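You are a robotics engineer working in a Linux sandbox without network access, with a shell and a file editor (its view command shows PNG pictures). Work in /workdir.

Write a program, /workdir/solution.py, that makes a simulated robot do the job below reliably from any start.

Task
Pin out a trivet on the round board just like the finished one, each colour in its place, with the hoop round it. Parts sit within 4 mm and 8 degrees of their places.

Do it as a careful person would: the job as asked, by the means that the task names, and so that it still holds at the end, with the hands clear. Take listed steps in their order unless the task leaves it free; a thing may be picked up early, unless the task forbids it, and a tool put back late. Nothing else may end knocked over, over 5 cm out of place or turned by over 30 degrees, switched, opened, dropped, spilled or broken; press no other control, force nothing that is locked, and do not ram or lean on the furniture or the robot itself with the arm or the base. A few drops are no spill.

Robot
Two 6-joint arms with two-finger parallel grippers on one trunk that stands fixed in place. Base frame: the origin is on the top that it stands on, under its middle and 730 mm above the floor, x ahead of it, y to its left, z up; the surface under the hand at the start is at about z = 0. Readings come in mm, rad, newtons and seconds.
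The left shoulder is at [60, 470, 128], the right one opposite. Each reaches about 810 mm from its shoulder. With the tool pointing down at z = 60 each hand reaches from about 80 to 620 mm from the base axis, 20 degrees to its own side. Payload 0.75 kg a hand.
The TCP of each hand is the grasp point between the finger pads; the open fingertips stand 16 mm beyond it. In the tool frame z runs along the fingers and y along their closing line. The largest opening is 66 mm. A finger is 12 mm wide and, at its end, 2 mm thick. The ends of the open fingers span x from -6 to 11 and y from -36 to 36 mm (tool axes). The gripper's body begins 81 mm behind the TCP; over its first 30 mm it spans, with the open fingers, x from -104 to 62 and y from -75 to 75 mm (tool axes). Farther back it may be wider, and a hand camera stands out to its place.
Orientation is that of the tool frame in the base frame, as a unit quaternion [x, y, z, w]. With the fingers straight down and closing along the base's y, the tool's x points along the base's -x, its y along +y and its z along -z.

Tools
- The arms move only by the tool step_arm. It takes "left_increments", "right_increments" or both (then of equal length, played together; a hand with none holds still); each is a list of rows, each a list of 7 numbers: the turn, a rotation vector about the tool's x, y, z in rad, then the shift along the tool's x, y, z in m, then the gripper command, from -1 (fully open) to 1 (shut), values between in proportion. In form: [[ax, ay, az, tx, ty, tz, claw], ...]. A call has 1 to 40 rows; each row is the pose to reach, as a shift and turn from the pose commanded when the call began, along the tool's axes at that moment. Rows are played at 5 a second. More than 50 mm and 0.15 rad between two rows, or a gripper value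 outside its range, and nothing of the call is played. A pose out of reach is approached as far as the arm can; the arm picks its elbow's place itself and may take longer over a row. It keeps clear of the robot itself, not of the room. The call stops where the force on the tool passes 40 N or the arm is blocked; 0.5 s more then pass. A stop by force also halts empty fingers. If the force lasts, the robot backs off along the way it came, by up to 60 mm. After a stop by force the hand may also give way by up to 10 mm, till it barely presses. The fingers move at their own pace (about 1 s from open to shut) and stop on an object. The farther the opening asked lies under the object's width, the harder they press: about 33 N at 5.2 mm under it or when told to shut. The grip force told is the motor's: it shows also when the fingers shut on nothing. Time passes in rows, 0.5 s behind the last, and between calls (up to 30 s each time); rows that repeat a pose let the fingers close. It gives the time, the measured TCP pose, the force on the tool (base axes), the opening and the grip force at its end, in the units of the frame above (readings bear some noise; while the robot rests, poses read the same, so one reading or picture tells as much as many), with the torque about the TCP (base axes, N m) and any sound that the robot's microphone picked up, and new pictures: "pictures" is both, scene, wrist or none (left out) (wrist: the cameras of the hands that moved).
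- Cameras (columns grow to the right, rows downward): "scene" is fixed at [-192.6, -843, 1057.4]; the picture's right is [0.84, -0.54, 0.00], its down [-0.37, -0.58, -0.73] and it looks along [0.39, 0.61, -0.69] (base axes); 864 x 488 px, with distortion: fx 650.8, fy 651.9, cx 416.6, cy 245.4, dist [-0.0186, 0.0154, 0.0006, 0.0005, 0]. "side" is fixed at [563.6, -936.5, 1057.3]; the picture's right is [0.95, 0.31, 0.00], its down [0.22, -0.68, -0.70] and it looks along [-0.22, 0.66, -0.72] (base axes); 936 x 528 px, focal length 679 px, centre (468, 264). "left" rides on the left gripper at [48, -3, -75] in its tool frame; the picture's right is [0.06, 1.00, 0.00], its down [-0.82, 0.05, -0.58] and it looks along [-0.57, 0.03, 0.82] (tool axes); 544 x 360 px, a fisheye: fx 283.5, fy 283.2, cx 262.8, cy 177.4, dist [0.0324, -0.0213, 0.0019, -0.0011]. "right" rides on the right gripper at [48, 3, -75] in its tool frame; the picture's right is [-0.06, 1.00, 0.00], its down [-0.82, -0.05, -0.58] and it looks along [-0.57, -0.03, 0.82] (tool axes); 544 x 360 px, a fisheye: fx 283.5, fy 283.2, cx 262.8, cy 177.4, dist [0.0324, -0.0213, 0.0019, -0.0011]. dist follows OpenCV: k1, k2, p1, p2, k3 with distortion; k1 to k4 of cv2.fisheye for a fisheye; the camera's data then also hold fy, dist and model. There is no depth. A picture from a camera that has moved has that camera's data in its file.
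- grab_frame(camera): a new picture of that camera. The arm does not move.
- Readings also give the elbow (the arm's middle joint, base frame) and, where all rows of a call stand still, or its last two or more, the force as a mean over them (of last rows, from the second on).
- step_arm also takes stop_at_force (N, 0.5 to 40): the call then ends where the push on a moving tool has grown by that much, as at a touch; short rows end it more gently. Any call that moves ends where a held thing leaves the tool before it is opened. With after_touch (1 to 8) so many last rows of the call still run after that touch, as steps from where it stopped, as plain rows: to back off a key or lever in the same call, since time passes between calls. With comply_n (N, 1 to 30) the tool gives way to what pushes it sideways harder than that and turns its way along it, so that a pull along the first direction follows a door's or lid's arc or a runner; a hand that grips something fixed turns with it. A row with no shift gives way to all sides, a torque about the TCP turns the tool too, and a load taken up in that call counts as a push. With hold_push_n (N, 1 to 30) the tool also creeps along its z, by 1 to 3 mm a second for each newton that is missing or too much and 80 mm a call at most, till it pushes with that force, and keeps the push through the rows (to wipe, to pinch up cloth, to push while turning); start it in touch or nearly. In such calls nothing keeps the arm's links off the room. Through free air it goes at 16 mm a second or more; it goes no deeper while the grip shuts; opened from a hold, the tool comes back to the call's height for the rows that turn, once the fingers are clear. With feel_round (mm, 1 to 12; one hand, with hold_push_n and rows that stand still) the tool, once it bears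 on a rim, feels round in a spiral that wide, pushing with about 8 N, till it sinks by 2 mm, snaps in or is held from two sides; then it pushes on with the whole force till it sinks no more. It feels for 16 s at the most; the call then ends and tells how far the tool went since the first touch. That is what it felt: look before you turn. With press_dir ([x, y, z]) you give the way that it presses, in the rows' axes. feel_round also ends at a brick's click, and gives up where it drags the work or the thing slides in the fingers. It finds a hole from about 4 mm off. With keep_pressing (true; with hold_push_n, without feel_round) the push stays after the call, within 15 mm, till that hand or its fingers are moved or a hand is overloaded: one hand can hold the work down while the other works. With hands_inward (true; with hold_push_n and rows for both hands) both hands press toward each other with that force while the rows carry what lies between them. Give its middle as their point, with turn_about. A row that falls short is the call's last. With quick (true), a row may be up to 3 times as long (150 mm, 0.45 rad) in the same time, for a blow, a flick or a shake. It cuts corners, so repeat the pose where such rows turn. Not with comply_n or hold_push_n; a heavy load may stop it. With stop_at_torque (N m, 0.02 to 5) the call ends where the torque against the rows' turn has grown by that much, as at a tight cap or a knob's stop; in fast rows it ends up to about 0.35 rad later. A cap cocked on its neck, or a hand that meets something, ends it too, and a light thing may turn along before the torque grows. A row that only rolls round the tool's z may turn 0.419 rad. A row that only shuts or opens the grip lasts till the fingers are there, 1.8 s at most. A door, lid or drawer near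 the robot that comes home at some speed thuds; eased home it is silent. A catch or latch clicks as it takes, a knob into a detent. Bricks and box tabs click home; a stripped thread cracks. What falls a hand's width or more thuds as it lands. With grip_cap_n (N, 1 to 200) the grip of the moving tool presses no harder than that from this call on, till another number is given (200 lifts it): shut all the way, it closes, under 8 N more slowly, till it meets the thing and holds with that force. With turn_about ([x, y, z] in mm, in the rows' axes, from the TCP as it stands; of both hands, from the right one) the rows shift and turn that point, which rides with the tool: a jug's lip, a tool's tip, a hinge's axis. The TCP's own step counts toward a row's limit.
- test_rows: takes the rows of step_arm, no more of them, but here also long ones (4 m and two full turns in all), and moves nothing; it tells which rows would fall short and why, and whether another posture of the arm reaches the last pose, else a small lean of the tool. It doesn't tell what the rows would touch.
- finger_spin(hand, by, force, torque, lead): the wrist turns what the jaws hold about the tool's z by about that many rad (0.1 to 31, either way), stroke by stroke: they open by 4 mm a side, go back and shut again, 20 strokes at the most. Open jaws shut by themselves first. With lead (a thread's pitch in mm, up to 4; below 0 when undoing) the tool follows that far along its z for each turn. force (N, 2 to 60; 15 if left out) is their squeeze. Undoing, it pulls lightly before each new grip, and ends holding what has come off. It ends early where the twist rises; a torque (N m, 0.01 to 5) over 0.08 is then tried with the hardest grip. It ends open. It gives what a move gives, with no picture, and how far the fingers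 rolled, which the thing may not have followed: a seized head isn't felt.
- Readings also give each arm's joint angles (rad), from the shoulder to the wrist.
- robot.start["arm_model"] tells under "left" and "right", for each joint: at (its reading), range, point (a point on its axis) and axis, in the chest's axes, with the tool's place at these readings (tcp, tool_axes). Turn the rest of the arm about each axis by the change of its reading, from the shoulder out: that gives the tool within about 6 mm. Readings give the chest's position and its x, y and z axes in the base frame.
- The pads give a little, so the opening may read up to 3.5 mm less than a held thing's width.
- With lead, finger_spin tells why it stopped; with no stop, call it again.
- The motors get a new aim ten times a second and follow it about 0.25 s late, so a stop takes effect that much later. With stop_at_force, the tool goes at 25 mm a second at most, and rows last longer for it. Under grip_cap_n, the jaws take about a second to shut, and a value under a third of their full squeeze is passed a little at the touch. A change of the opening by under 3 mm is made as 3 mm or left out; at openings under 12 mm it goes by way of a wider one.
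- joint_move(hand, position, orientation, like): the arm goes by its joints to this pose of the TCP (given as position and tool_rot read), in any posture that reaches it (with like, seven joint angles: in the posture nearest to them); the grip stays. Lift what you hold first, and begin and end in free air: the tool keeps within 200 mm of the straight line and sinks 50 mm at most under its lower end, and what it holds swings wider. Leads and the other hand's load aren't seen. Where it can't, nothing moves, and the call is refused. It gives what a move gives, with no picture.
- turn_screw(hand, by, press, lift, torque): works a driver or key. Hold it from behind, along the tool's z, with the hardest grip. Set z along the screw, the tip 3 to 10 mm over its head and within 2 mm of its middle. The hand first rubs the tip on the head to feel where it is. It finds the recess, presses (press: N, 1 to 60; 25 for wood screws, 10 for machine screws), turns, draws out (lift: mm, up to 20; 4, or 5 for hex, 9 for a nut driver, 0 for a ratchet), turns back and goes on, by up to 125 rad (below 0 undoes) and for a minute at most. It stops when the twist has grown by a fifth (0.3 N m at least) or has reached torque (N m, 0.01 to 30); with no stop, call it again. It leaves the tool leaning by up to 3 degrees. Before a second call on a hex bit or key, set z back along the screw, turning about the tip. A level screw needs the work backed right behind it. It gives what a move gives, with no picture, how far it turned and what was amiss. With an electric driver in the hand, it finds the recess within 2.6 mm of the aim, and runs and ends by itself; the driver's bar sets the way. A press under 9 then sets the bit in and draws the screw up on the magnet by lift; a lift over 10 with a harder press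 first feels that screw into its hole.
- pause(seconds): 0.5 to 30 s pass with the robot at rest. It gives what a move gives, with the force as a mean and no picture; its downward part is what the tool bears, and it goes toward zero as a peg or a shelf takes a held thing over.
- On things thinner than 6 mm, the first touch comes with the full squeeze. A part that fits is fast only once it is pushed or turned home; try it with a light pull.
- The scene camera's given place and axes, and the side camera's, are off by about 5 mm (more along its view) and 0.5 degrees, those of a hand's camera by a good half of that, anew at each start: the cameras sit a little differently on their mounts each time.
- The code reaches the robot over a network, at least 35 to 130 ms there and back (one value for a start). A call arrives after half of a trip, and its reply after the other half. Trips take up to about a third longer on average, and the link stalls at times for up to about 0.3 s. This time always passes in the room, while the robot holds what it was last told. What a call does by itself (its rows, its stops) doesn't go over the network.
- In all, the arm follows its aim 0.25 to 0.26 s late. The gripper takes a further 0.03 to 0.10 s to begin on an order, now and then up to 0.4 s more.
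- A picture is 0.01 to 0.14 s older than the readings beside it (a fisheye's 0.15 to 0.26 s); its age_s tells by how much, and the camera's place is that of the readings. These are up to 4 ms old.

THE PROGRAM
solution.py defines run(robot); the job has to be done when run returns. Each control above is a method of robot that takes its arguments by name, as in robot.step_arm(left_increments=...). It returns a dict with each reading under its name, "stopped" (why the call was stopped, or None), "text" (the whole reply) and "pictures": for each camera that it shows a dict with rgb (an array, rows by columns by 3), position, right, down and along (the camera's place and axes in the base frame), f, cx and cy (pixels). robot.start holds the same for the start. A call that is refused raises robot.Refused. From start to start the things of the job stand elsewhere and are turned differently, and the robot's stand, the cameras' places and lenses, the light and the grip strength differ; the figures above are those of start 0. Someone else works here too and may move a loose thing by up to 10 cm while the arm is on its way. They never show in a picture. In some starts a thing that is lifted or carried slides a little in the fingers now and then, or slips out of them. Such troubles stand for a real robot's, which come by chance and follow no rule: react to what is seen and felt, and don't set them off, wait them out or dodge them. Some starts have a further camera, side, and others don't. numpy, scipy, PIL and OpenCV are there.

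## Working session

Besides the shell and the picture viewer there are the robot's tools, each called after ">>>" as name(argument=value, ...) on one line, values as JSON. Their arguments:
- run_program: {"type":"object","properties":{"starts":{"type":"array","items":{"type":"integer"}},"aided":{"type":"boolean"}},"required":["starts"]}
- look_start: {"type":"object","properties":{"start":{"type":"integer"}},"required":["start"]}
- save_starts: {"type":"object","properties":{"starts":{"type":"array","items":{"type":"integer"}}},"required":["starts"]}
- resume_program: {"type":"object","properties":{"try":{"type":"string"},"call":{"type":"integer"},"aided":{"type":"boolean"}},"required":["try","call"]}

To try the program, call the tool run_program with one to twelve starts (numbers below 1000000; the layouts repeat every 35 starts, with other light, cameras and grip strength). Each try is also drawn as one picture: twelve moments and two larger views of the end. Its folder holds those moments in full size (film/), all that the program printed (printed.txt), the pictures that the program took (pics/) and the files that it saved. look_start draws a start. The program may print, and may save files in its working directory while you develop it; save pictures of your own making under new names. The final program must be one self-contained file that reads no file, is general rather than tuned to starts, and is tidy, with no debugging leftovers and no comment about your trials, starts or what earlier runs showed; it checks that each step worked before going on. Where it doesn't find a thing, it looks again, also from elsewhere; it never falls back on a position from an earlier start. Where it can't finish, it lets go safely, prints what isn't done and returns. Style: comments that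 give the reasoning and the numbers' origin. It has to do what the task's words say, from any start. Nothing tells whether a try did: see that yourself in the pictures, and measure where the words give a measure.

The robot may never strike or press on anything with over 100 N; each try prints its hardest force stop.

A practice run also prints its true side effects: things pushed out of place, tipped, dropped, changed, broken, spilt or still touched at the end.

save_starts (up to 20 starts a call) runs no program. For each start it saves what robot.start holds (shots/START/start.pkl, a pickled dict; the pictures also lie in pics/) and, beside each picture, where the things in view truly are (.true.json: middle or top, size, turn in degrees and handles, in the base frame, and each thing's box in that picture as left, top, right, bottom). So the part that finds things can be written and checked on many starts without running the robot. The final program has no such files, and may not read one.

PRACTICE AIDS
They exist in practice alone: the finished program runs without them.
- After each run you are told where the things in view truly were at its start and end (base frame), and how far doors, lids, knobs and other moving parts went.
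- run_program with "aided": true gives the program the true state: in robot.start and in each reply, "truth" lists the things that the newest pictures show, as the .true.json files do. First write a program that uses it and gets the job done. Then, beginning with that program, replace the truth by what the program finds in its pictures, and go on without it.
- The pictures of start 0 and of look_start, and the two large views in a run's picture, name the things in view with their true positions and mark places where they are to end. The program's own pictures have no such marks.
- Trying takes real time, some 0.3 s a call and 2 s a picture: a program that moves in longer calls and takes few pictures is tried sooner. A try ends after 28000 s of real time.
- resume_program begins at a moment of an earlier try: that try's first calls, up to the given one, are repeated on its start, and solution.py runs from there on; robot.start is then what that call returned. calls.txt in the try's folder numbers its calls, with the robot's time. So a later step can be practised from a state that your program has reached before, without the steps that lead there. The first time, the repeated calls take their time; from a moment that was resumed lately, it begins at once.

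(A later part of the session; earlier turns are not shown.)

```bash
cd /workdir && wc -l src/*.py && cat dev/mk.sh && cat src/p1_base.py src/p2_arm.py
```

```text
  188 src/p1_base.py
  269 src/p2_arm.py
  204 src/p3_board.py
  352 src/p4_parts.py
  136 src/p5_room.py
  331 src/p6_bench.py
  432 src/p7_job.py
 1912 total
#!/bin/sh
cd /workdir; if [ "$1" = final ]; then cat src/p[1-9]*.py > solution.py; else cat src/p[1-9]*.py dev/trace.py > solution.py; fi; python -m py_compile solution.py && wc -l solution.py
"""Pin out a trivet on the round board like the finished one, and lay the hoop round it.

All lengths are in mm and all angles in rad; places are in the base frame unless a name says otherwise.
"""
import collections
import itertools

import cv2
import numpy as np

UP = np.array([0.0, 0.0, 1.0])
DEG = np.pi / 180


class Trouble(Exception):
    """A step did not work out; the message says which."""


# ---------------------------------------------------------------- geometry

def rot(vector):
    return cv2.Rodrigues(np.asarray(vector, float))[0]


def rotvec(R):
    return cv2.Rodrigues(np.ascontiguousarray(R))[0].ravel()


def nearest_rotation(M):
    u, _, v = np.linalg.svd(M)
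    return u @ v


def from_quaternion(q):
    q = np.asarray(q, float)
    return rot(unit(q[:3]) * 2 * np.arctan2(norm(q[:3]), q[3]))


def quaternion(R):
    vector = rotvec(R)
    return [*map(float, unit(vector) * np.sin(norm(vector) / 2)), float(np.cos(norm(vector) / 2))]


def norm(v):
    return np.linalg.norm(v, axis=-1)


def unit(v):
    v = np.asarray(v, float)
    return v / (norm(v)[..., None] + 1e-12)


def wrap(angle):
    return (angle + np.pi) % (2 * np.pi) - np.pi


def heading(angle):
    return np.stack([np.cos(angle), np.sin(angle), np.zeros_like(angle, float)], -1)


def bearing(v):
    return np.arctan2(v[..., 1], v[..., 0])


def turn_between(a, b):
    """The shortest rotation that takes direction a to direction b."""
    axis = np.cross(a, b)
    return rot(unit(axis) * np.arctan2(norm(axis), np.dot(a, b)))


def pointing(yaw, tilt=0.0, roll=0.0):
    """Tool axes with the fingers down and the camera looking along yaw; tilt swings the fingertips that way."""
    return rot([0, 0, yaw]) @ rot([0, -tilt, 0]) @ rot([roll, 0, 0]) @ np.diag([-1.0, 1.0, -1.0])


def solve(misfit, x, scale, rounds=5):
    """Least squares by Gauss and Newton from x; a misfit beyond scale counts for less.

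    Returns x, its information matrix and the misfits.
    """
    for _ in range(rounds):
        error = misfit(x)
        slopes = np.array([misfit(x + step) - error for step in np.eye(len(x)) * 1e-4]).T / 1e-4
        step = np.zeros(len(x))
        for _ in range(8):
            weighted = slopes.T / np.hypot(1, (error + slopes @ step) / scale) ** 1.5
            information = weighted @ slopes + 1e-9 * np.eye(len(x))
            step = np.linalg.solve(information, -weighted @ error)
        x = x + step
        if np.abs(step).max() < 0.01:
            break
    return x, information, misfit(x)


# ---------------------------------------------------------------- pictures

def sample(image, uv):
    """The image's values at the pixels uv; NaN outside it."""
    flat = np.nan_to_num(np.asarray(uv, np.float32), nan=-9).reshape(-1, uv.shape[-2], 2)
    out = cv2.remap(image, flat[..., 0], flat[..., 1], cv2.INTER_LINEAR,
                    borderMode=cv2.BORDER_CONSTANT, borderValue=(np.nan,) * 4)
    return out.reshape(uv.shape[:-1] + image.shape[2:])


def peaks(score):
    """For each row: where it is greatest, to a fraction of a sample, and that value."""
    k = np.clip(score.argmax(1), 1, score.shape[1] - 2)
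    before, top, after = (score[np.arange(len(k)), k + d] for d in (-1, 0, 1))
    return k + np.clip(0.5 * (before - after) / np.minimum(before - 2 * top + after, -1e-6), -1, 1), top


class View:
    """One picture with its camera's place p and axes R (columns: right, down, along)."""

    def __init__(self, picture):
        self.rgb = np.asarray(picture["rgb"]).astype(np.float32)
        self.p = np.array(picture["position"], float)
        self.R = nearest_rotation(np.array([picture["right"], picture["down"], picture["along"]], float).T)
        self.f = np.array([picture["f"], picture.get("fy", picture["f"])], float)
        self.c = np.array([picture["cx"], picture["cy"]], float)
        self.fisheye = picture.get("model") == "fisheye"
        self.k = np.array(picture.get("dist", np.zeros(5)), float)
        self.hidden = np.zeros(self.rgb.shape[:2], np.uint8)

    def pixels(self, Q):
        """Pixels of points given in the camera's own axes (OpenCV's lens models)."""
        k = self.k
        if self.fisheye:
            r = np.hypot(Q[..., 0], Q[..., 1]) + 1e-9
            t = np.arctan2(r, Q[..., 2])
            t2 = np.minimum(t * t, 2.0)     # the polynomial folds back beyond the picture's corners
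            bent = t * (1 + t2 * (k[0] + t2 * (k[1] + t2 * (k[2] + t2 * k[3]))))
            return Q[..., :2] * (bent / r)[..., None] * self.f + self.c
        depth = np.maximum(Q[..., 2], 1e-3)
        x, y = Q[..., 0] / depth, Q[..., 1] / depth
        r2 = np.minimum(x * x + y * y, 2.0)
        g = 1 + r2 * (k[0] + r2 * (k[1] + r2 * k[4]))
        return np.stack([x * g + 2 * k[2] * x * y + k[3] * (r2 + 2 * x * x),
                         y * g + k[2] * (r2 + 2 * y * y) + 2 * k[3] * x * y], -1) * self.f + self.c

    def project(self, P):
        return self.pixels((np.asarray(P, float) - self.p) @ self.R)

    def rays(self, uv):
        want = (np.asarray(uv, float) - self.c) / self.f
        m = want.copy()
        for _ in range(7):
            if self.fisheye:
                t = norm(m)[..., None] + 1e-9
                Q = np.concatenate([m * np.sin(t) / t, np.cos(t)], -1)
            else:
                Q = np.concatenate([m, np.ones_like(m[..., :1])], -1)
            m = m + want - (self.pixels(Q) - self.c) / self.f
        return unit(Q) @ self.R.T

    def at_height(self, uv, z):
        d = self.rays(uv)
        return self.p + d * ((z - self.p[2]) / np.minimum(d[..., 2], -1e-3))[..., None]

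    def cover(self, points, margin=2):
        """Marks the convex outline of these points as showing something else than is looked for."""
        points = points[(points - self.p) @ self.R[:, 2] > 0]
        if len(points):
            hull = cv2.convexHull(np.clip(self.project(points), -3000, 3000).round().astype(np.int32))
            cv2.fillConvexPoly(self.hidden, hull, 1)
            cv2.polylines(self.hidden, [hull], True, 1, 2 * margin)

    def visible(self, blur=0.7):
        """The picture with its grain smoothed and NaN where it is hidden."""
        image = cv2.GaussianBlur(self.rgb, (0, 0), blur)
        image[self.hidden > 0] = np.nan
        return image

    def moved(self, step, pivot):
        """The same picture with the camera shifted by step[:3] and turned by step[3:] about the pivot."""
        view = self.copy(False)
        turn = rot(step[3:])
        view.p, view.R = pivot + step[:3] + turn @ (self.p - pivot), turn @ self.R
        return view

    def copy(self, own_mask=True):
        view = object.__new__(View)
        view.__dict__.update(self.__dict__)
        if own_mask:
            view.hidden = self.hidden.copy()
        return view


# ---------------------------------------------------------------- arms

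JOINTS = [0, 1, 3, 4, 5, 6]     # the third of the seven readings belongs to no joint
# Measured by moving each joint to and fro: how far it trails its aim through friction, and how far it sags.
# The shoulder's figures hold with the hand 300 mm out, and grow in step with that lever.
FRICTION = np.array([2.2, 9.6, 4.2, 2.0, 3.5, 2.5]) * 1e-3
SAG = np.array([0, 12, 7, 0, 0, 0]) * 1e-3
FULL_OPENING = 66.0
TIP = 16.0                      # the fingertips stand this far beyond the TCP
# Outline of one finger as the hand camera sees it: tool x, distance outward from the pad, tool z.
# It runs from the tip along the outer edge, round the knuckle and back along the inner edge.
FINGER_OUTLINE = np.array([[8.2, 0, 16], [8.2, 2.2, 16], [17.2, 22.7, -30], [28, 26, -45], [26.5, 32, -45],
                           [22.5, 36.5, -45], [3, 46.5, -45], [-15, 74, -56], [-100, 200, -56], [-100, 8, -58],
                           [-20.8, 5.3, -36.5], [-1.6, 0, 16]])


class Arm:
    """One arm. Poses given to it and told by it are true ones: joint readings plus the calibrated offsets."""

    def __init__(self, robot, side):
        self.robot, self.side = robot, side
        start = robot.start
        model = start["arm_model"][side]
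        chest, axes = np.array(start["chest position"], float), np.array(start["chest axes"], float)
        self.at = np.array(model["at"])[JOINTS]
        self.limits = np.array(model["range"])[JOINTS]
        self.points = np.array(model["point"])[JOINTS] @ axes + chest
        self.axes = unit(np.array(model["axis"])[JOINTS] @ axes)
        self.tcp = np.array(model["tcp"]) @ axes + chest
        self.tool = nearest_rotation((np.array(model["tool_axes"]) @ axes).T)
        self.shoulder = self.points[1]
        self.hand_length = norm(self.tcp - self.points[4])
        self.reach = norm(self.points[2] - self.shoulder) + norm(self.points[4] - self.points[2])
        self.offsets, self.shift = np.zeros(6), np.zeros(3)     # of the joints and of the arm's foot
        self.sights, self.calibration = [], np.zeros(15)
        self.gains = np.ones(3, np.float32)                     # these take out the camera's colour cast
        self.read(start)
        self.aim = self.q.copy()            # the joints of the pose last commanded, in terms of readings
        self.aim_known = False
        self.learnt = np.zeros((2, 6))      # what this arm's moves have shown to be amiss in its slack
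        self.opening = FULL_OPENING         # asked of the fingers in every row; 0 shuts them on what is between them
        self.load, self.parked = None, False    # the load is a Part in tool axes
        camera = View(start["pictures"][side] if side in start["pictures"] else
                      robot.grab_frame(camera=side)["pictures"][side])
        p, R = self.pose()
        self.mount = self.given_mount = (R.T @ (camera.p - p), R.T @ camera.R)

    # Kinematics.

    def frames(self, q):
        """The TCP, the tool's axes, and each joint's point and axis at the joint angles q."""
        R, t, points, axes = np.eye(3), self.shift, [], []
        for point, axis, angle in zip(self.points, self.axes, q - self.at):
            points.append(R @ point + t)
            axes.append(R @ axis)
            turn = rot(axis * angle)
            R, t = R @ turn, R @ (point - turn @ point) + t
        return R @ self.tcp + t, R @ self.tool, np.array(points), np.array(axes)

    def forward(self, q):
        return self.frames(q)[:2]

    def inverse(self, p, R, q):
        """Joint angles for the pose by Newton's method from q; None where it does not converge."""
        for _ in range(40):
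            p1, R1, points, axes = self.frames(q)
            error = np.r_[p - p1, rotvec(R @ R1.T)]
            if norm(error[:3]) < 0.005 and norm(error[3:]) < 3e-5:
                return q
            step = np.linalg.lstsq(np.vstack([np.cross(axes, p1 - points).T, axes.T]), error, rcond=None)[0]
            q = q + step * min(1, 0.4 / np.abs(step).max())
        return None

    def posture(self, p, R):
        """Joint angles (elbow up) that hold the pose with room to spare for corrections, or None."""
        wrist = p - R[:, 2] * self.hand_length - self.shoulder - self.shift
        if norm(wrist) > self.reach - 7:
            return None
        swing = wrap(bearing(wrist) - bearing(self.points[4] - self.shoulder))
        q = self.at.copy()
        q[0] += swing * self.axes[0, 2]
        roll = self.forward(q)[1].T @ R
        q[5] = wrap(q[5] + np.arctan2(roll[1, 0] - roll[0, 1], roll[0, 0] + roll[1, 1]) * (self.axes[5] @ self.tool[:, 2]))
        q = self.inverse(p, R, q)
        return q if q is not None and self.allows(q, 0.06) else None

    def allows(self, q, spare):
        """Whether the joints are in range; a nearly straight wrist (fifth joint) would spin its two roll joints."""
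        read = q - self.offsets
        return (read > self.limits[:, 0] + spare).all() and (read < self.limits[:, 1] - spare).all() and read[4] > 0.19 + spare

    def pose(self):
        return self.forward(self.joints())

    def camera_pose(self, p, R):
        return p + R @ self.mount[0], R @ self.mount[1]

    # Readings and pictures.

    def read(self, reply):
        side = self.side
        coarse = np.array(reply[side + "_joint angles"], float)[JOINTS]
        # The TCP's reading is much finer than those of the joints, which come in steps of 0.1 degree.
        q = self.inverse(reply[side + "_position"] + self.shift, from_quaternion(reply[side + "_tool_rot"]), coarse)
        self.q = q if q is not None and np.abs(q - coarse).max() < 0.02 else coarse
        self.width = float(reply[side + "_width"])

    def view(self, reply):
        """The hand camera's picture, placed by the calibrated arm, with the fingers marked as hidden."""
        view = View(reply["pictures"][self.side])
        view.rgb *= self.gains
        view.q, view.tool = self.q.copy(), self.pose()
        view.p, view.R = self.camera_pose(*view.tool)
        share = np.linspace(0, 1, 24)[:, None, None]
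        outline = (FINGER_OUTLINE * (1 - share) + np.roll(FINGER_OUTLINE, -1, 0) * share).transpose(1, 0, 2).reshape(-1, 3)
        for side in (-1, 1):
            finger = (outline + [0, self.width / 2, 0]) * [1, side, 1]
            polygon = view.pixels((finger - self.mount[0]) @ self.mount[1]).round().astype(np.int32)
            cv2.fillPoly(view.hidden, [polygon], 1)
            cv2.polylines(view.hidden, [polygon], True, 1, 7)
        return view

    def look(self):
        reply = self.robot.grab_frame(camera=self.side)
        return self.view(reply)

    # Motion.

    def play(self, aims, look=False, **options):
        """Commands these joint aims, one row each, and keeps track of where the command then stands."""
        aims = list(aims) + [aims[-1]] * (2 if look else 0)     # the picture is 0.26 s old: stand still for it
        reply, claw = None, float(1 - 2 * self.opening / FULL_OPENING)
        while aims:
            batch, aims = aims[:40], aims[40:]
            p0, R0 = self.forward(self.aim)
            rows = [[*map(float, rotvec(R0.T @ R)), *map(float, R0.T @ (p - p0) / 1000), claw]
                    for p, R in map(self.forward, batch)]
            if look and not aims:
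                options["pictures"] = "wrist"
            try:
                reply = self.robot.step_arm(**{self.side + "_increments": rows}, **options)
            except self.robot.Refused as refusal:
                raise Trouble(f"the {self.side} arm refused a move: {refusal}")
            self.read(reply)
            self.aim = batch[-1].copy()
            # Friction and sag account for 0.04 rad; after a stop or a short row the command is about where the arm is.
            fell_short = any("out of reach" in key for key in reply) or np.abs(self.aim - self.q).max() > 0.09
            if reply["stopped"] or fell_short:
                self.aim, self.aim_known = self.q.copy(), False
                raise Trouble(f"the {self.side} arm was stopped: {reply['stopped'] or 'it fell short'}")
        return self.view(reply) if look else None

    def fix_aim(self):
        """Rows count from the pose last commanded, which no reading tells; a move by the joints sets it outright."""
        p, R = self.forward(self.aim)
        try:
            reply = self.robot.joint_move(hand=self.side, position=list(map(float, p - self.shift)), orientation=quaternion(R),
                                          like=list(map(float, np.insert(self.aim, 2, 0))))
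        except self.robot.Refused as refusal:
            raise Trouble(f"the {self.side} arm refused a move: {refusal}")
        self.read(reply)
        self.aim_known, self.learnt = True, np.zeros((2, 6))

    def slack(self, q):
        """How far each joint's aim has to be off its reading q for it to slide backward (first row) or forward."""
        p, _, points, axes = self.frames(q)
        lever = -np.cross(axes, (p + points[4]) / 2 - points)[:, 2]
        scale = np.where(np.arange(6) == 1, np.maximum(np.abs(lever) / 300, 0.5), 1)
        return (np.outer([-1, 1], FRICTION) - SAG * np.sign(lever)) * scale + self.learnt

    def learn(self, direction, gain):
        """A joint that has been driven one way rests at that end of its slack, give or take 0.003 rad."""
        error = np.clip(self.aim - self.q - self.slack(self.q), -0.008, 0.008)
        # The other end moves along by half, as a wrong sag shifts both.
        change = gain * (error * (np.outer([-1, 1], direction) > 0)).sum(0)
        self.learnt = np.clip(self.learnt + change * (0.75 + 0.25 * np.outer([-1, 1], direction)), -0.015, 0.015)

    @staticmethod
    def shares(length, turn):
        """Parts of the way done after each row: 28 mm or 0.11 rad a row at most, easing in and out."""
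        count = int(1.35 * max(length / 28, turn / 0.11)) + 2
        pace = np.minimum(1, np.sin(np.pi * (np.arange(count) + 0.5) / count) * 1.6)
        return np.cumsum(pace) / pace.sum()

    def line(self, q, p1, R1):
        """Joint angles along the straight way from the posture q to a pose; None if it leaves the arm's reach."""
        p0, R0 = self.forward(q)
        turn, path = rotvec(R0.T @ R1), []
        for share in self.shares(norm(p1 - p0), norm(turn)):
            q = self.inverse(p0 + (p1 - p0) * share, R0 @ rot(turn * share), q)
            if q is None:
                return None
            path.append(q)
        return path

    def swing(self, q0, q1):
        """Joint angles along the way on which all joints turn evenly; it never leaves their ranges."""
        poses = [self.forward(q) for q in np.linspace(q0, q1, 7)]
        length = max(norm(b[0] - a[0]) for a, b in zip(poses, poses[1:])) * 6
        turn = max(norm(rotvec(a[1].T @ b[1])) for a, b in zip(poses, poses[1:])) * 6
        return [q0 + (q1 - q0) * share for share in self.shares(length, turn)]

    def joints(self):
        return self.q + self.offsets

    def follow(self, path, look=False):
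        """Plays a path of true joint angles; each joint is led by its friction, the way it is going."""
        if path is None:
            raise Trouble(f"the {self.side} arm cannot reach its goal")
        q, (low, high) = self.q, self.slack(self.q)
        aims, direction = [], np.clip((2 * (self.aim - q) - low - high) / np.maximum(high - low, 0.001), -1, 1)
        for true in path:
            direction = np.clip(direction + (true - self.offsets - q) / 0.002, -1, 1)
            q = true - self.offsets
            low, high = self.slack(q)
            aims.append(q + (low + high + direction * (high - low)) / 2)
        view = self.play(aims, look)
        self.learn(np.trunc(direction), 0.25)
        return view

    def go(self, p, R, look=False):
        return self.follow(self.line(self.joints(), p, R), look)

    def levers(self, q, point):
        """Where a point of the tool (tool axes) is, and how each of the first three joints moves it."""
        p, R, points, axes = self.frames(q)
        return p + R @ point, np.cross(axes[:3], p + R @ point - points[:3])

    def shifted(self, q, point, way):
        """The posture q with a point of the tool moved this way by the first three joints alone."""
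        goal = self.levers(q, point)[0] + way
        for _ in range(3):
            at, levers = self.levers(q, point)
            q = q + np.r_[np.linalg.solve(levers.T, goal - at), 0, 0, 0]
        return q

    def nudge(self, point, goal):
        """A short move of a point of the tool by the first three joints: those of the wrist stick and jump."""
        at, levers = self.levers(self.joints(), point)
        step = self.shifted(self.joints(), point, goal - at) - self.joints()
        # A joint that has under 0.3 mm to add is left alone, as is its slack.
        direction = np.sign(step) * np.r_[np.abs(step[:3]) * norm(levers) > 0.3, 0, 0, 0]
        # The slack is taken up first; a joint that already pushes the right way keeps that push.
        low, high = self.slack(self.q)
        first = self.aim + direction * np.maximum(0, direction * (self.q + np.where(direction > 0, high, low) - self.aim))
        count = int(np.clip(norm(goal - at) / 1.1, 1, 6))    # about 5 mm a second gives the steadiest way
        self.play([first + step * np.abs(direction) * k / count for k in range(count + 1)])
        self.learn(direction, 0.5)

    def place_of(self, point):
        p, R = self.pose()
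        return p + R @ point

    def settle(self, point, goal, across, height, tries):
        """Nudges until the point is that close to the goal; tells whether it got there."""
        for attempt in range(tries + 1):
            error = goal - self.place_of(point)
            if norm(error[:2]) < across and abs(error[2]) < height:
                return True
            if attempt < tries:
                self.nudge(point, goal)
        return False

    def grip(self, opening, look=False):
        """Moves the fingers alone. They need 1 s for their whole way, and up to 0.5 s to begin."""
        self.opening = min(opening, FULL_OPENING)
        return self.play([self.aim] * (4 + int(abs(self.opening - self.width) / FULL_OPENING * 5)), look)
```

```bash
cd /workdir && cat src/p3_board.py
```

```text
# ---------------------------------------------------------------- the round board

# The board's make, measured in hand camera pictures from many sides.
BOARD_RADIUS, BOARD_HEIGHT, BOARD_CHAMFER = 105.7, 18.0, 1.1
PIN_HEIGHT, PIN_RADIUS, PIN_CONE = 19.8, 1.5, 2.5
SIXTHS = np.arange(6) * 60 * DEG
# The centre pin, six more for rosettes and six for beads, in the board's axes.
PINS = np.vstack([np.zeros(3), 57.15 * heading(SIXTHS + 30 * DEG), 75.2 * heading(SIXTHS)])
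SCREWS = 99.6 * heading(SIXTHS) + 0.7 * UP
WOOD = np.array([1.25, 1.0, 0.68])      # its red, green and blue, as a camera without a colour cast shows them
PIVOT = 100.0       # a camera's pose is varied about a point this far ahead of it, where the fingertips are


def ring(radius, z, count=12):
    return radius * heading(np.arange(count) * 2 * np.pi / count) + z * UP


PIN_SHAPE = np.vstack([ring(PIN_RADIUS, 0), ring(PIN_RADIUS, PIN_HEIGHT - PIN_CONE), ring(0.6, PIN_HEIGHT)])


def warmth(rgb):
    """Red against blue: about 0.27 on wood, 0 on white and below 0 on the table."""
    return (rgb[..., 0] - rgb[..., 2]) / (rgb.sum(-1) + 30)


def board_candidates(view):
    """(score, place) for the spots of the table that look most like a wooden disc of the board's size."""
    cell = 5.0
    grid = np.stack([*np.meshgrid(np.arange(0, 750, cell), np.arange(-550, 550, cell), indexing="ij")], -1)
    grid = np.dstack([grid, np.full(grid.shape[:2], BOARD_HEIGHT)])
    rgb = sample(view.visible(), view.project(grid))
    # Dark pixels are arms, which tell nothing about what lies behind them.
    wood = np.nan_to_num(np.clip((warmth(rgb) - 0.1) / 0.05, -1, 1) * (rgb.sum(-1) > 200)).astype(np.float32)
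    r = np.hypot(*np.meshgrid(*[np.arange(-28, 29) * cell] * 2))
    inside, outside = (r < BOARD_RADIUS - 6) * (0.3 + r / BOARD_RADIUS), (r > BOARD_RADIUS + 6) & (r < BOARD_RADIUS + 28)
    kernel = inside / inside.sum() - outside / outside.sum()
    score = cv2.filter2D(wood, -1, kernel.astype(np.float32) / 2, borderType=cv2.BORDER_CONSTANT)
    found = []
    for _ in range(2):
        best = np.unravel_index(score.argmax(), score.shape)
        found.append((float(score[best]), grid[best]))
        score[norm(grid - grid[best]) < BOARD_RADIUS] = -1
    return found


class Board:
    """The round board: the middle of its top, and its turn."""

    def __init__(self, centre, yaw=0.0):
        self.centre, self.yaw = np.array(centre, float), yaw

    def world(self, local):
        return self.centre + local @ rot([0, 0, self.yaw]).T

    def rim_marks(self, view, image, reach):
        """Points of the rim with the pixel where wood gives way to table, up to reach pixels from where expected."""
        out = heading(np.arange(0, 360, 2) * DEG)
        # Where the board's side faces the camera its outline is the foot, which lies in shade and counts for less.
        foot = out @ (view.p - self.centre) > BOARD_RADIUS
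        P = self.centre + out * BOARD_RADIUS - np.where(foot, BOARD_HEIGHT, BOARD_CHAMFER)[:, None] * UP
        uv = view.project(P)
        along = unit(view.project(P + 0.1 * np.cross(UP, out)) - uv)
        normal = along[:, ::-1] * [1, -1]
        normal *= np.sign(((view.project(P + out) - uv) * normal).sum(1))[:, None]
        steps = np.arange(-reach - 3, reach + 3.01, 0.5)
        line = uv[:, None] + normal[:, None] * steps[:, None]
        rgb = np.mean([sample(image, line + k * along[:, None]) for k in (-1.5, 0, 1.5)], 0)
        red = rgb[..., 0] - rgb[..., 2]
        at, _ = peaks(np.nan_to_num(red[:, 4:-8] - red[:, 8:-4]))
        rows, k = np.arange(len(P)), at.round().astype(int)
        inner, outer = rgb[rows, k], rgb[rows, k + 12]
        good = (warmth(inner) > 0.1) & (warmth(outer) < warmth(inner) - 0.15) & (outer.sum(1) > 150)
        seen = uv + normal * (at / 2 - reach)[:, None]
        return [(P[good], seen[good], normal[good] * np.where(foot, 0.15, 0.5)[good, None])]

    @staticmethod
    def brass(view):
        """High on the pins: they are darker than the wood in blue more than in red, which the grain is not."""
        return 0.5 * np.log(view.rgb[..., 0] + 15) - np.log(view.rgb[..., 2] + 15)

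    def pin_marks(self, view, brass, reach):
        """The middle of each pin in view, with the pixel where a drawing of the pin matches best."""
        marks = []
        for foot in self.world(PINS):
            outline = view.project(foot + PIN_SHAPE)
            low, high = np.floor(outline.min(0) - 3).astype(int), np.ceil(outline.max(0) + 4).astype(int)
            if (low < reach).any() or (high + reach > brass.shape[::-1]).any():
                continue
            drawing = np.zeros((high - low)[::-1] * 4, np.uint8)
            hull = cv2.convexHull(((outline - low + 0.5) * 4 - 0.5).astype(np.float32))
            cv2.fillConvexPoly(drawing, (hull * 16).round().astype(np.int32), 255, cv2.LINE_8, 4)
            drawing = cv2.resize(drawing.astype(np.float32), tuple(map(int, high - low)), interpolation=cv2.INTER_AREA)
            drawing = cv2.GaussianBlur(drawing, (0, 0), 0.9)
            if view.hidden[low[1]:high[1], low[0]:high[0]][drawing > 1].any():
                continue
            match = cv2.matchTemplate(brass[low[1] - reach:high[1] + reach, low[0] - reach:high[0] + reach],
                                      drawing, cv2.TM_CCOEFF_NORMED)
            y, x = np.unravel_index(match.argmax(), match.shape)
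            if match[y, x] < 0.72 or not (0 < x < 2 * reach and 0 < y < 2 * reach):
                continue
            m = match[y - 1:y + 2, x - 1:x + 2].astype(float)
            twist = (m[2, 2] + m[0, 0] - m[0, 2] - m[2, 0]) / 4
            bend = np.array([[m[1, 2] + m[1, 0] - 2 * m[1, 1], twist], [twist, m[2, 1] + m[0, 1] - 2 * m[1, 1]]])
            fine = np.linalg.lstsq(bend, [(m[1, 0] - m[1, 2]) / 2, (m[0, 1] - m[2, 1]) / 2], rcond=None)[0]
            middle = foot + UP * PIN_HEIGHT / 2
            marks.append(point_mark(middle, view.project(middle) + np.clip(fine, -1, 1) + [x - reach, y - reach], 1.0))
        return marks

    def screw_marks(self, view, image):
        """Each screw head in view, with the middle of its grey patch in the wood."""
        steps = np.arange(-4.5, 4.51, 0.25)
        patch = np.stack([*np.meshgrid(steps, steps), np.zeros((len(steps),) * 2)], -1)
        patch = patch[norm(patch) < 4.5]
        marks = []
        for screw in self.world(SCREWS):
            rgb = sample(image, view.project(screw + patch))
            if not np.isfinite(rgb).all():
                continue
            grey = -warmth(rgb)
            low, high = np.percentile(grey, [15, 85])
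            weight = np.clip((grey - low) / (high - low + 1e-6), 0.3, 0.7) - 0.3
            if high - low > 0.08 and weight[norm(patch) > 4.1].mean() < 0.08:
                marks.append(point_mark(screw, view.project(screw + weight @ patch / weight.sum()), 0.6))
        return marks

    def locate_camera(self, view, reaches, spread):
        """The view with its camera's pose refitted to rim, pins and screws, and how many pins and screws it used.

        reaches: the search width in pixels of each round; spread: how far off (mm, rad) the pose may be.
        """
        image, brass, step, spots = view.visible(), self.brass(view), np.zeros(6), []
        sigma = np.repeat(spread, 3)
        pivot = view.p + view.R[:, 2] * PIVOT
        for reach in reaches:
            now = view.moved(step, pivot)
            spots = self.pin_marks(now, brass, reach + 2) if reach <= 10 else []
            spots += self.screw_marks(now, image) if reach <= 3 else []
            P, seen, weight = map(np.concatenate, zip(*self.rim_marks(now, image, reach), *spots))

            def misfit(x):
                # Marks are good to about 0.3 px.
                return np.r_[((view.moved(x * sigma, pivot).project(P) - seen) * weight).sum(1), 0.3 * x]

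            x, information, _ = solve(misfit, step / sigma, 0.5, 3)
            step = x * sigma
        view = view.moved(step, pivot)
        view.covariance = np.linalg.inv(information / 0.3 ** 2) * np.outer(sigma, sigma)
        return view, sum(norm(view.project(P[0]) - seen[0]) < 1.2 for P, seen, _ in spots)

    def colour_seen(self, view):
        """The red, green and blue of the empty board's top, as shares of its green."""
        rgb = sample(view.visible(), view.project(self.centre + np.vstack([ring(r, 0, 30) for r in (20, 40, 66, 88)])))
        return np.nanmedian(rgb / (rgb[:, 1:2] + 1), 0)

    def turn_seen(self, view):
        """The turn, within 30 degrees of its own, at which the pins show best in this view."""
        brass = self.brass(view)
        ridge = cv2.GaussianBlur(brass, (0, 0), 1.5) - cv2.GaussianBlur(brass, (0, 0), 6)
        ridge[cv2.dilate(view.hidden, np.ones((13, 13), np.uint8)) > 0] = 0
        ridge = cv2.dilate(np.clip(ridge, 0, 0.15), np.ones((5, 5), np.uint8))
        turns = np.arange(-30, 30) * DEG
        P = np.array([Board(self.centre, self.yaw + turn).world(PINS[1:]) for turn in turns]) + UP * PIN_HEIGHT / 2
        return turns[np.nan_to_num(sample(ridge, view.project(P))).sum(1).argmax()]


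def point_mark(point, pixel, weight):
    return np.array([point, point]), np.array([pixel, pixel]), np.eye(2) * weight


class Sight:
    """A hand camera's pose in the board's axes, with the joint readings that go with it."""

    def __init__(self, view, board):
        turn = rot([0, 0, board.yaw])
        self.q, self.R, self.colour = view.q, turn.T @ view.R, board.colour_seen(view)
        self.pivot = turn.T @ (view.p - board.centre) + self.R[:, 2] * PIVOT
        both = np.kron(np.eye(2), turn)
        # The gears' play adds about 0.3 mm and 1.5 mrad to the doubt that the picture leaves.
        doubt = both.T @ view.covariance @ both + np.diag([0.3] * 3 + [0.0015] * 3) ** 2
        self.weights = np.linalg.cholesky(np.linalg.inv(doubt)).T

    def misfit(self, arm, board):
        turn = rot([0, 0, -board.yaw])
        p, R = arm.camera_pose(*arm.forward(self.q + arm.offsets))
        return self.weights @ np.r_[turn @ (p + R[:, 2] * PIVOT - board.centre) - self.pivot, rotvec(turn @ R @ self.R.T)]


def calibrate(arms, board):
    """Fits the arms' joint offsets, feet and camera mounts, and the board's place, to the arms' sights of it."""
    # Expected sizes: joints off by some degrees, the foot by some mm, the camera by 3 mm and 0.3 degrees.
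    sigma = np.r_[[4 * DEG] * 6, 6, 6, 2, [3.0] * 3, [0.35 * DEG] * 3]
    arms = [arm for arm in arms if arm.sights]

    def misfit(x):
        board.centre, board.yaw = np.r_[x[:2], BOARD_HEIGHT], x[2] / 100
        for arm, own in zip(arms, x[3:].reshape(-1, len(sigma))):
            arm.calibration, (arm.offsets, arm.shift, shift, turn) = own.copy(), np.split(own * sigma, [6, 9, 12])
            arm.mount = (arm.given_mount[0] + shift, rot(turn) @ arm.given_mount[1])
        return np.concatenate([sight.misfit(arm, board) for arm in arms for sight in arm.sights] + [x[3:]])

    start = np.concatenate([board.centre[:2], [board.yaw * 100]] + [arm.calibration for arm in arms])
    solve(misfit, start, 3.0)
```

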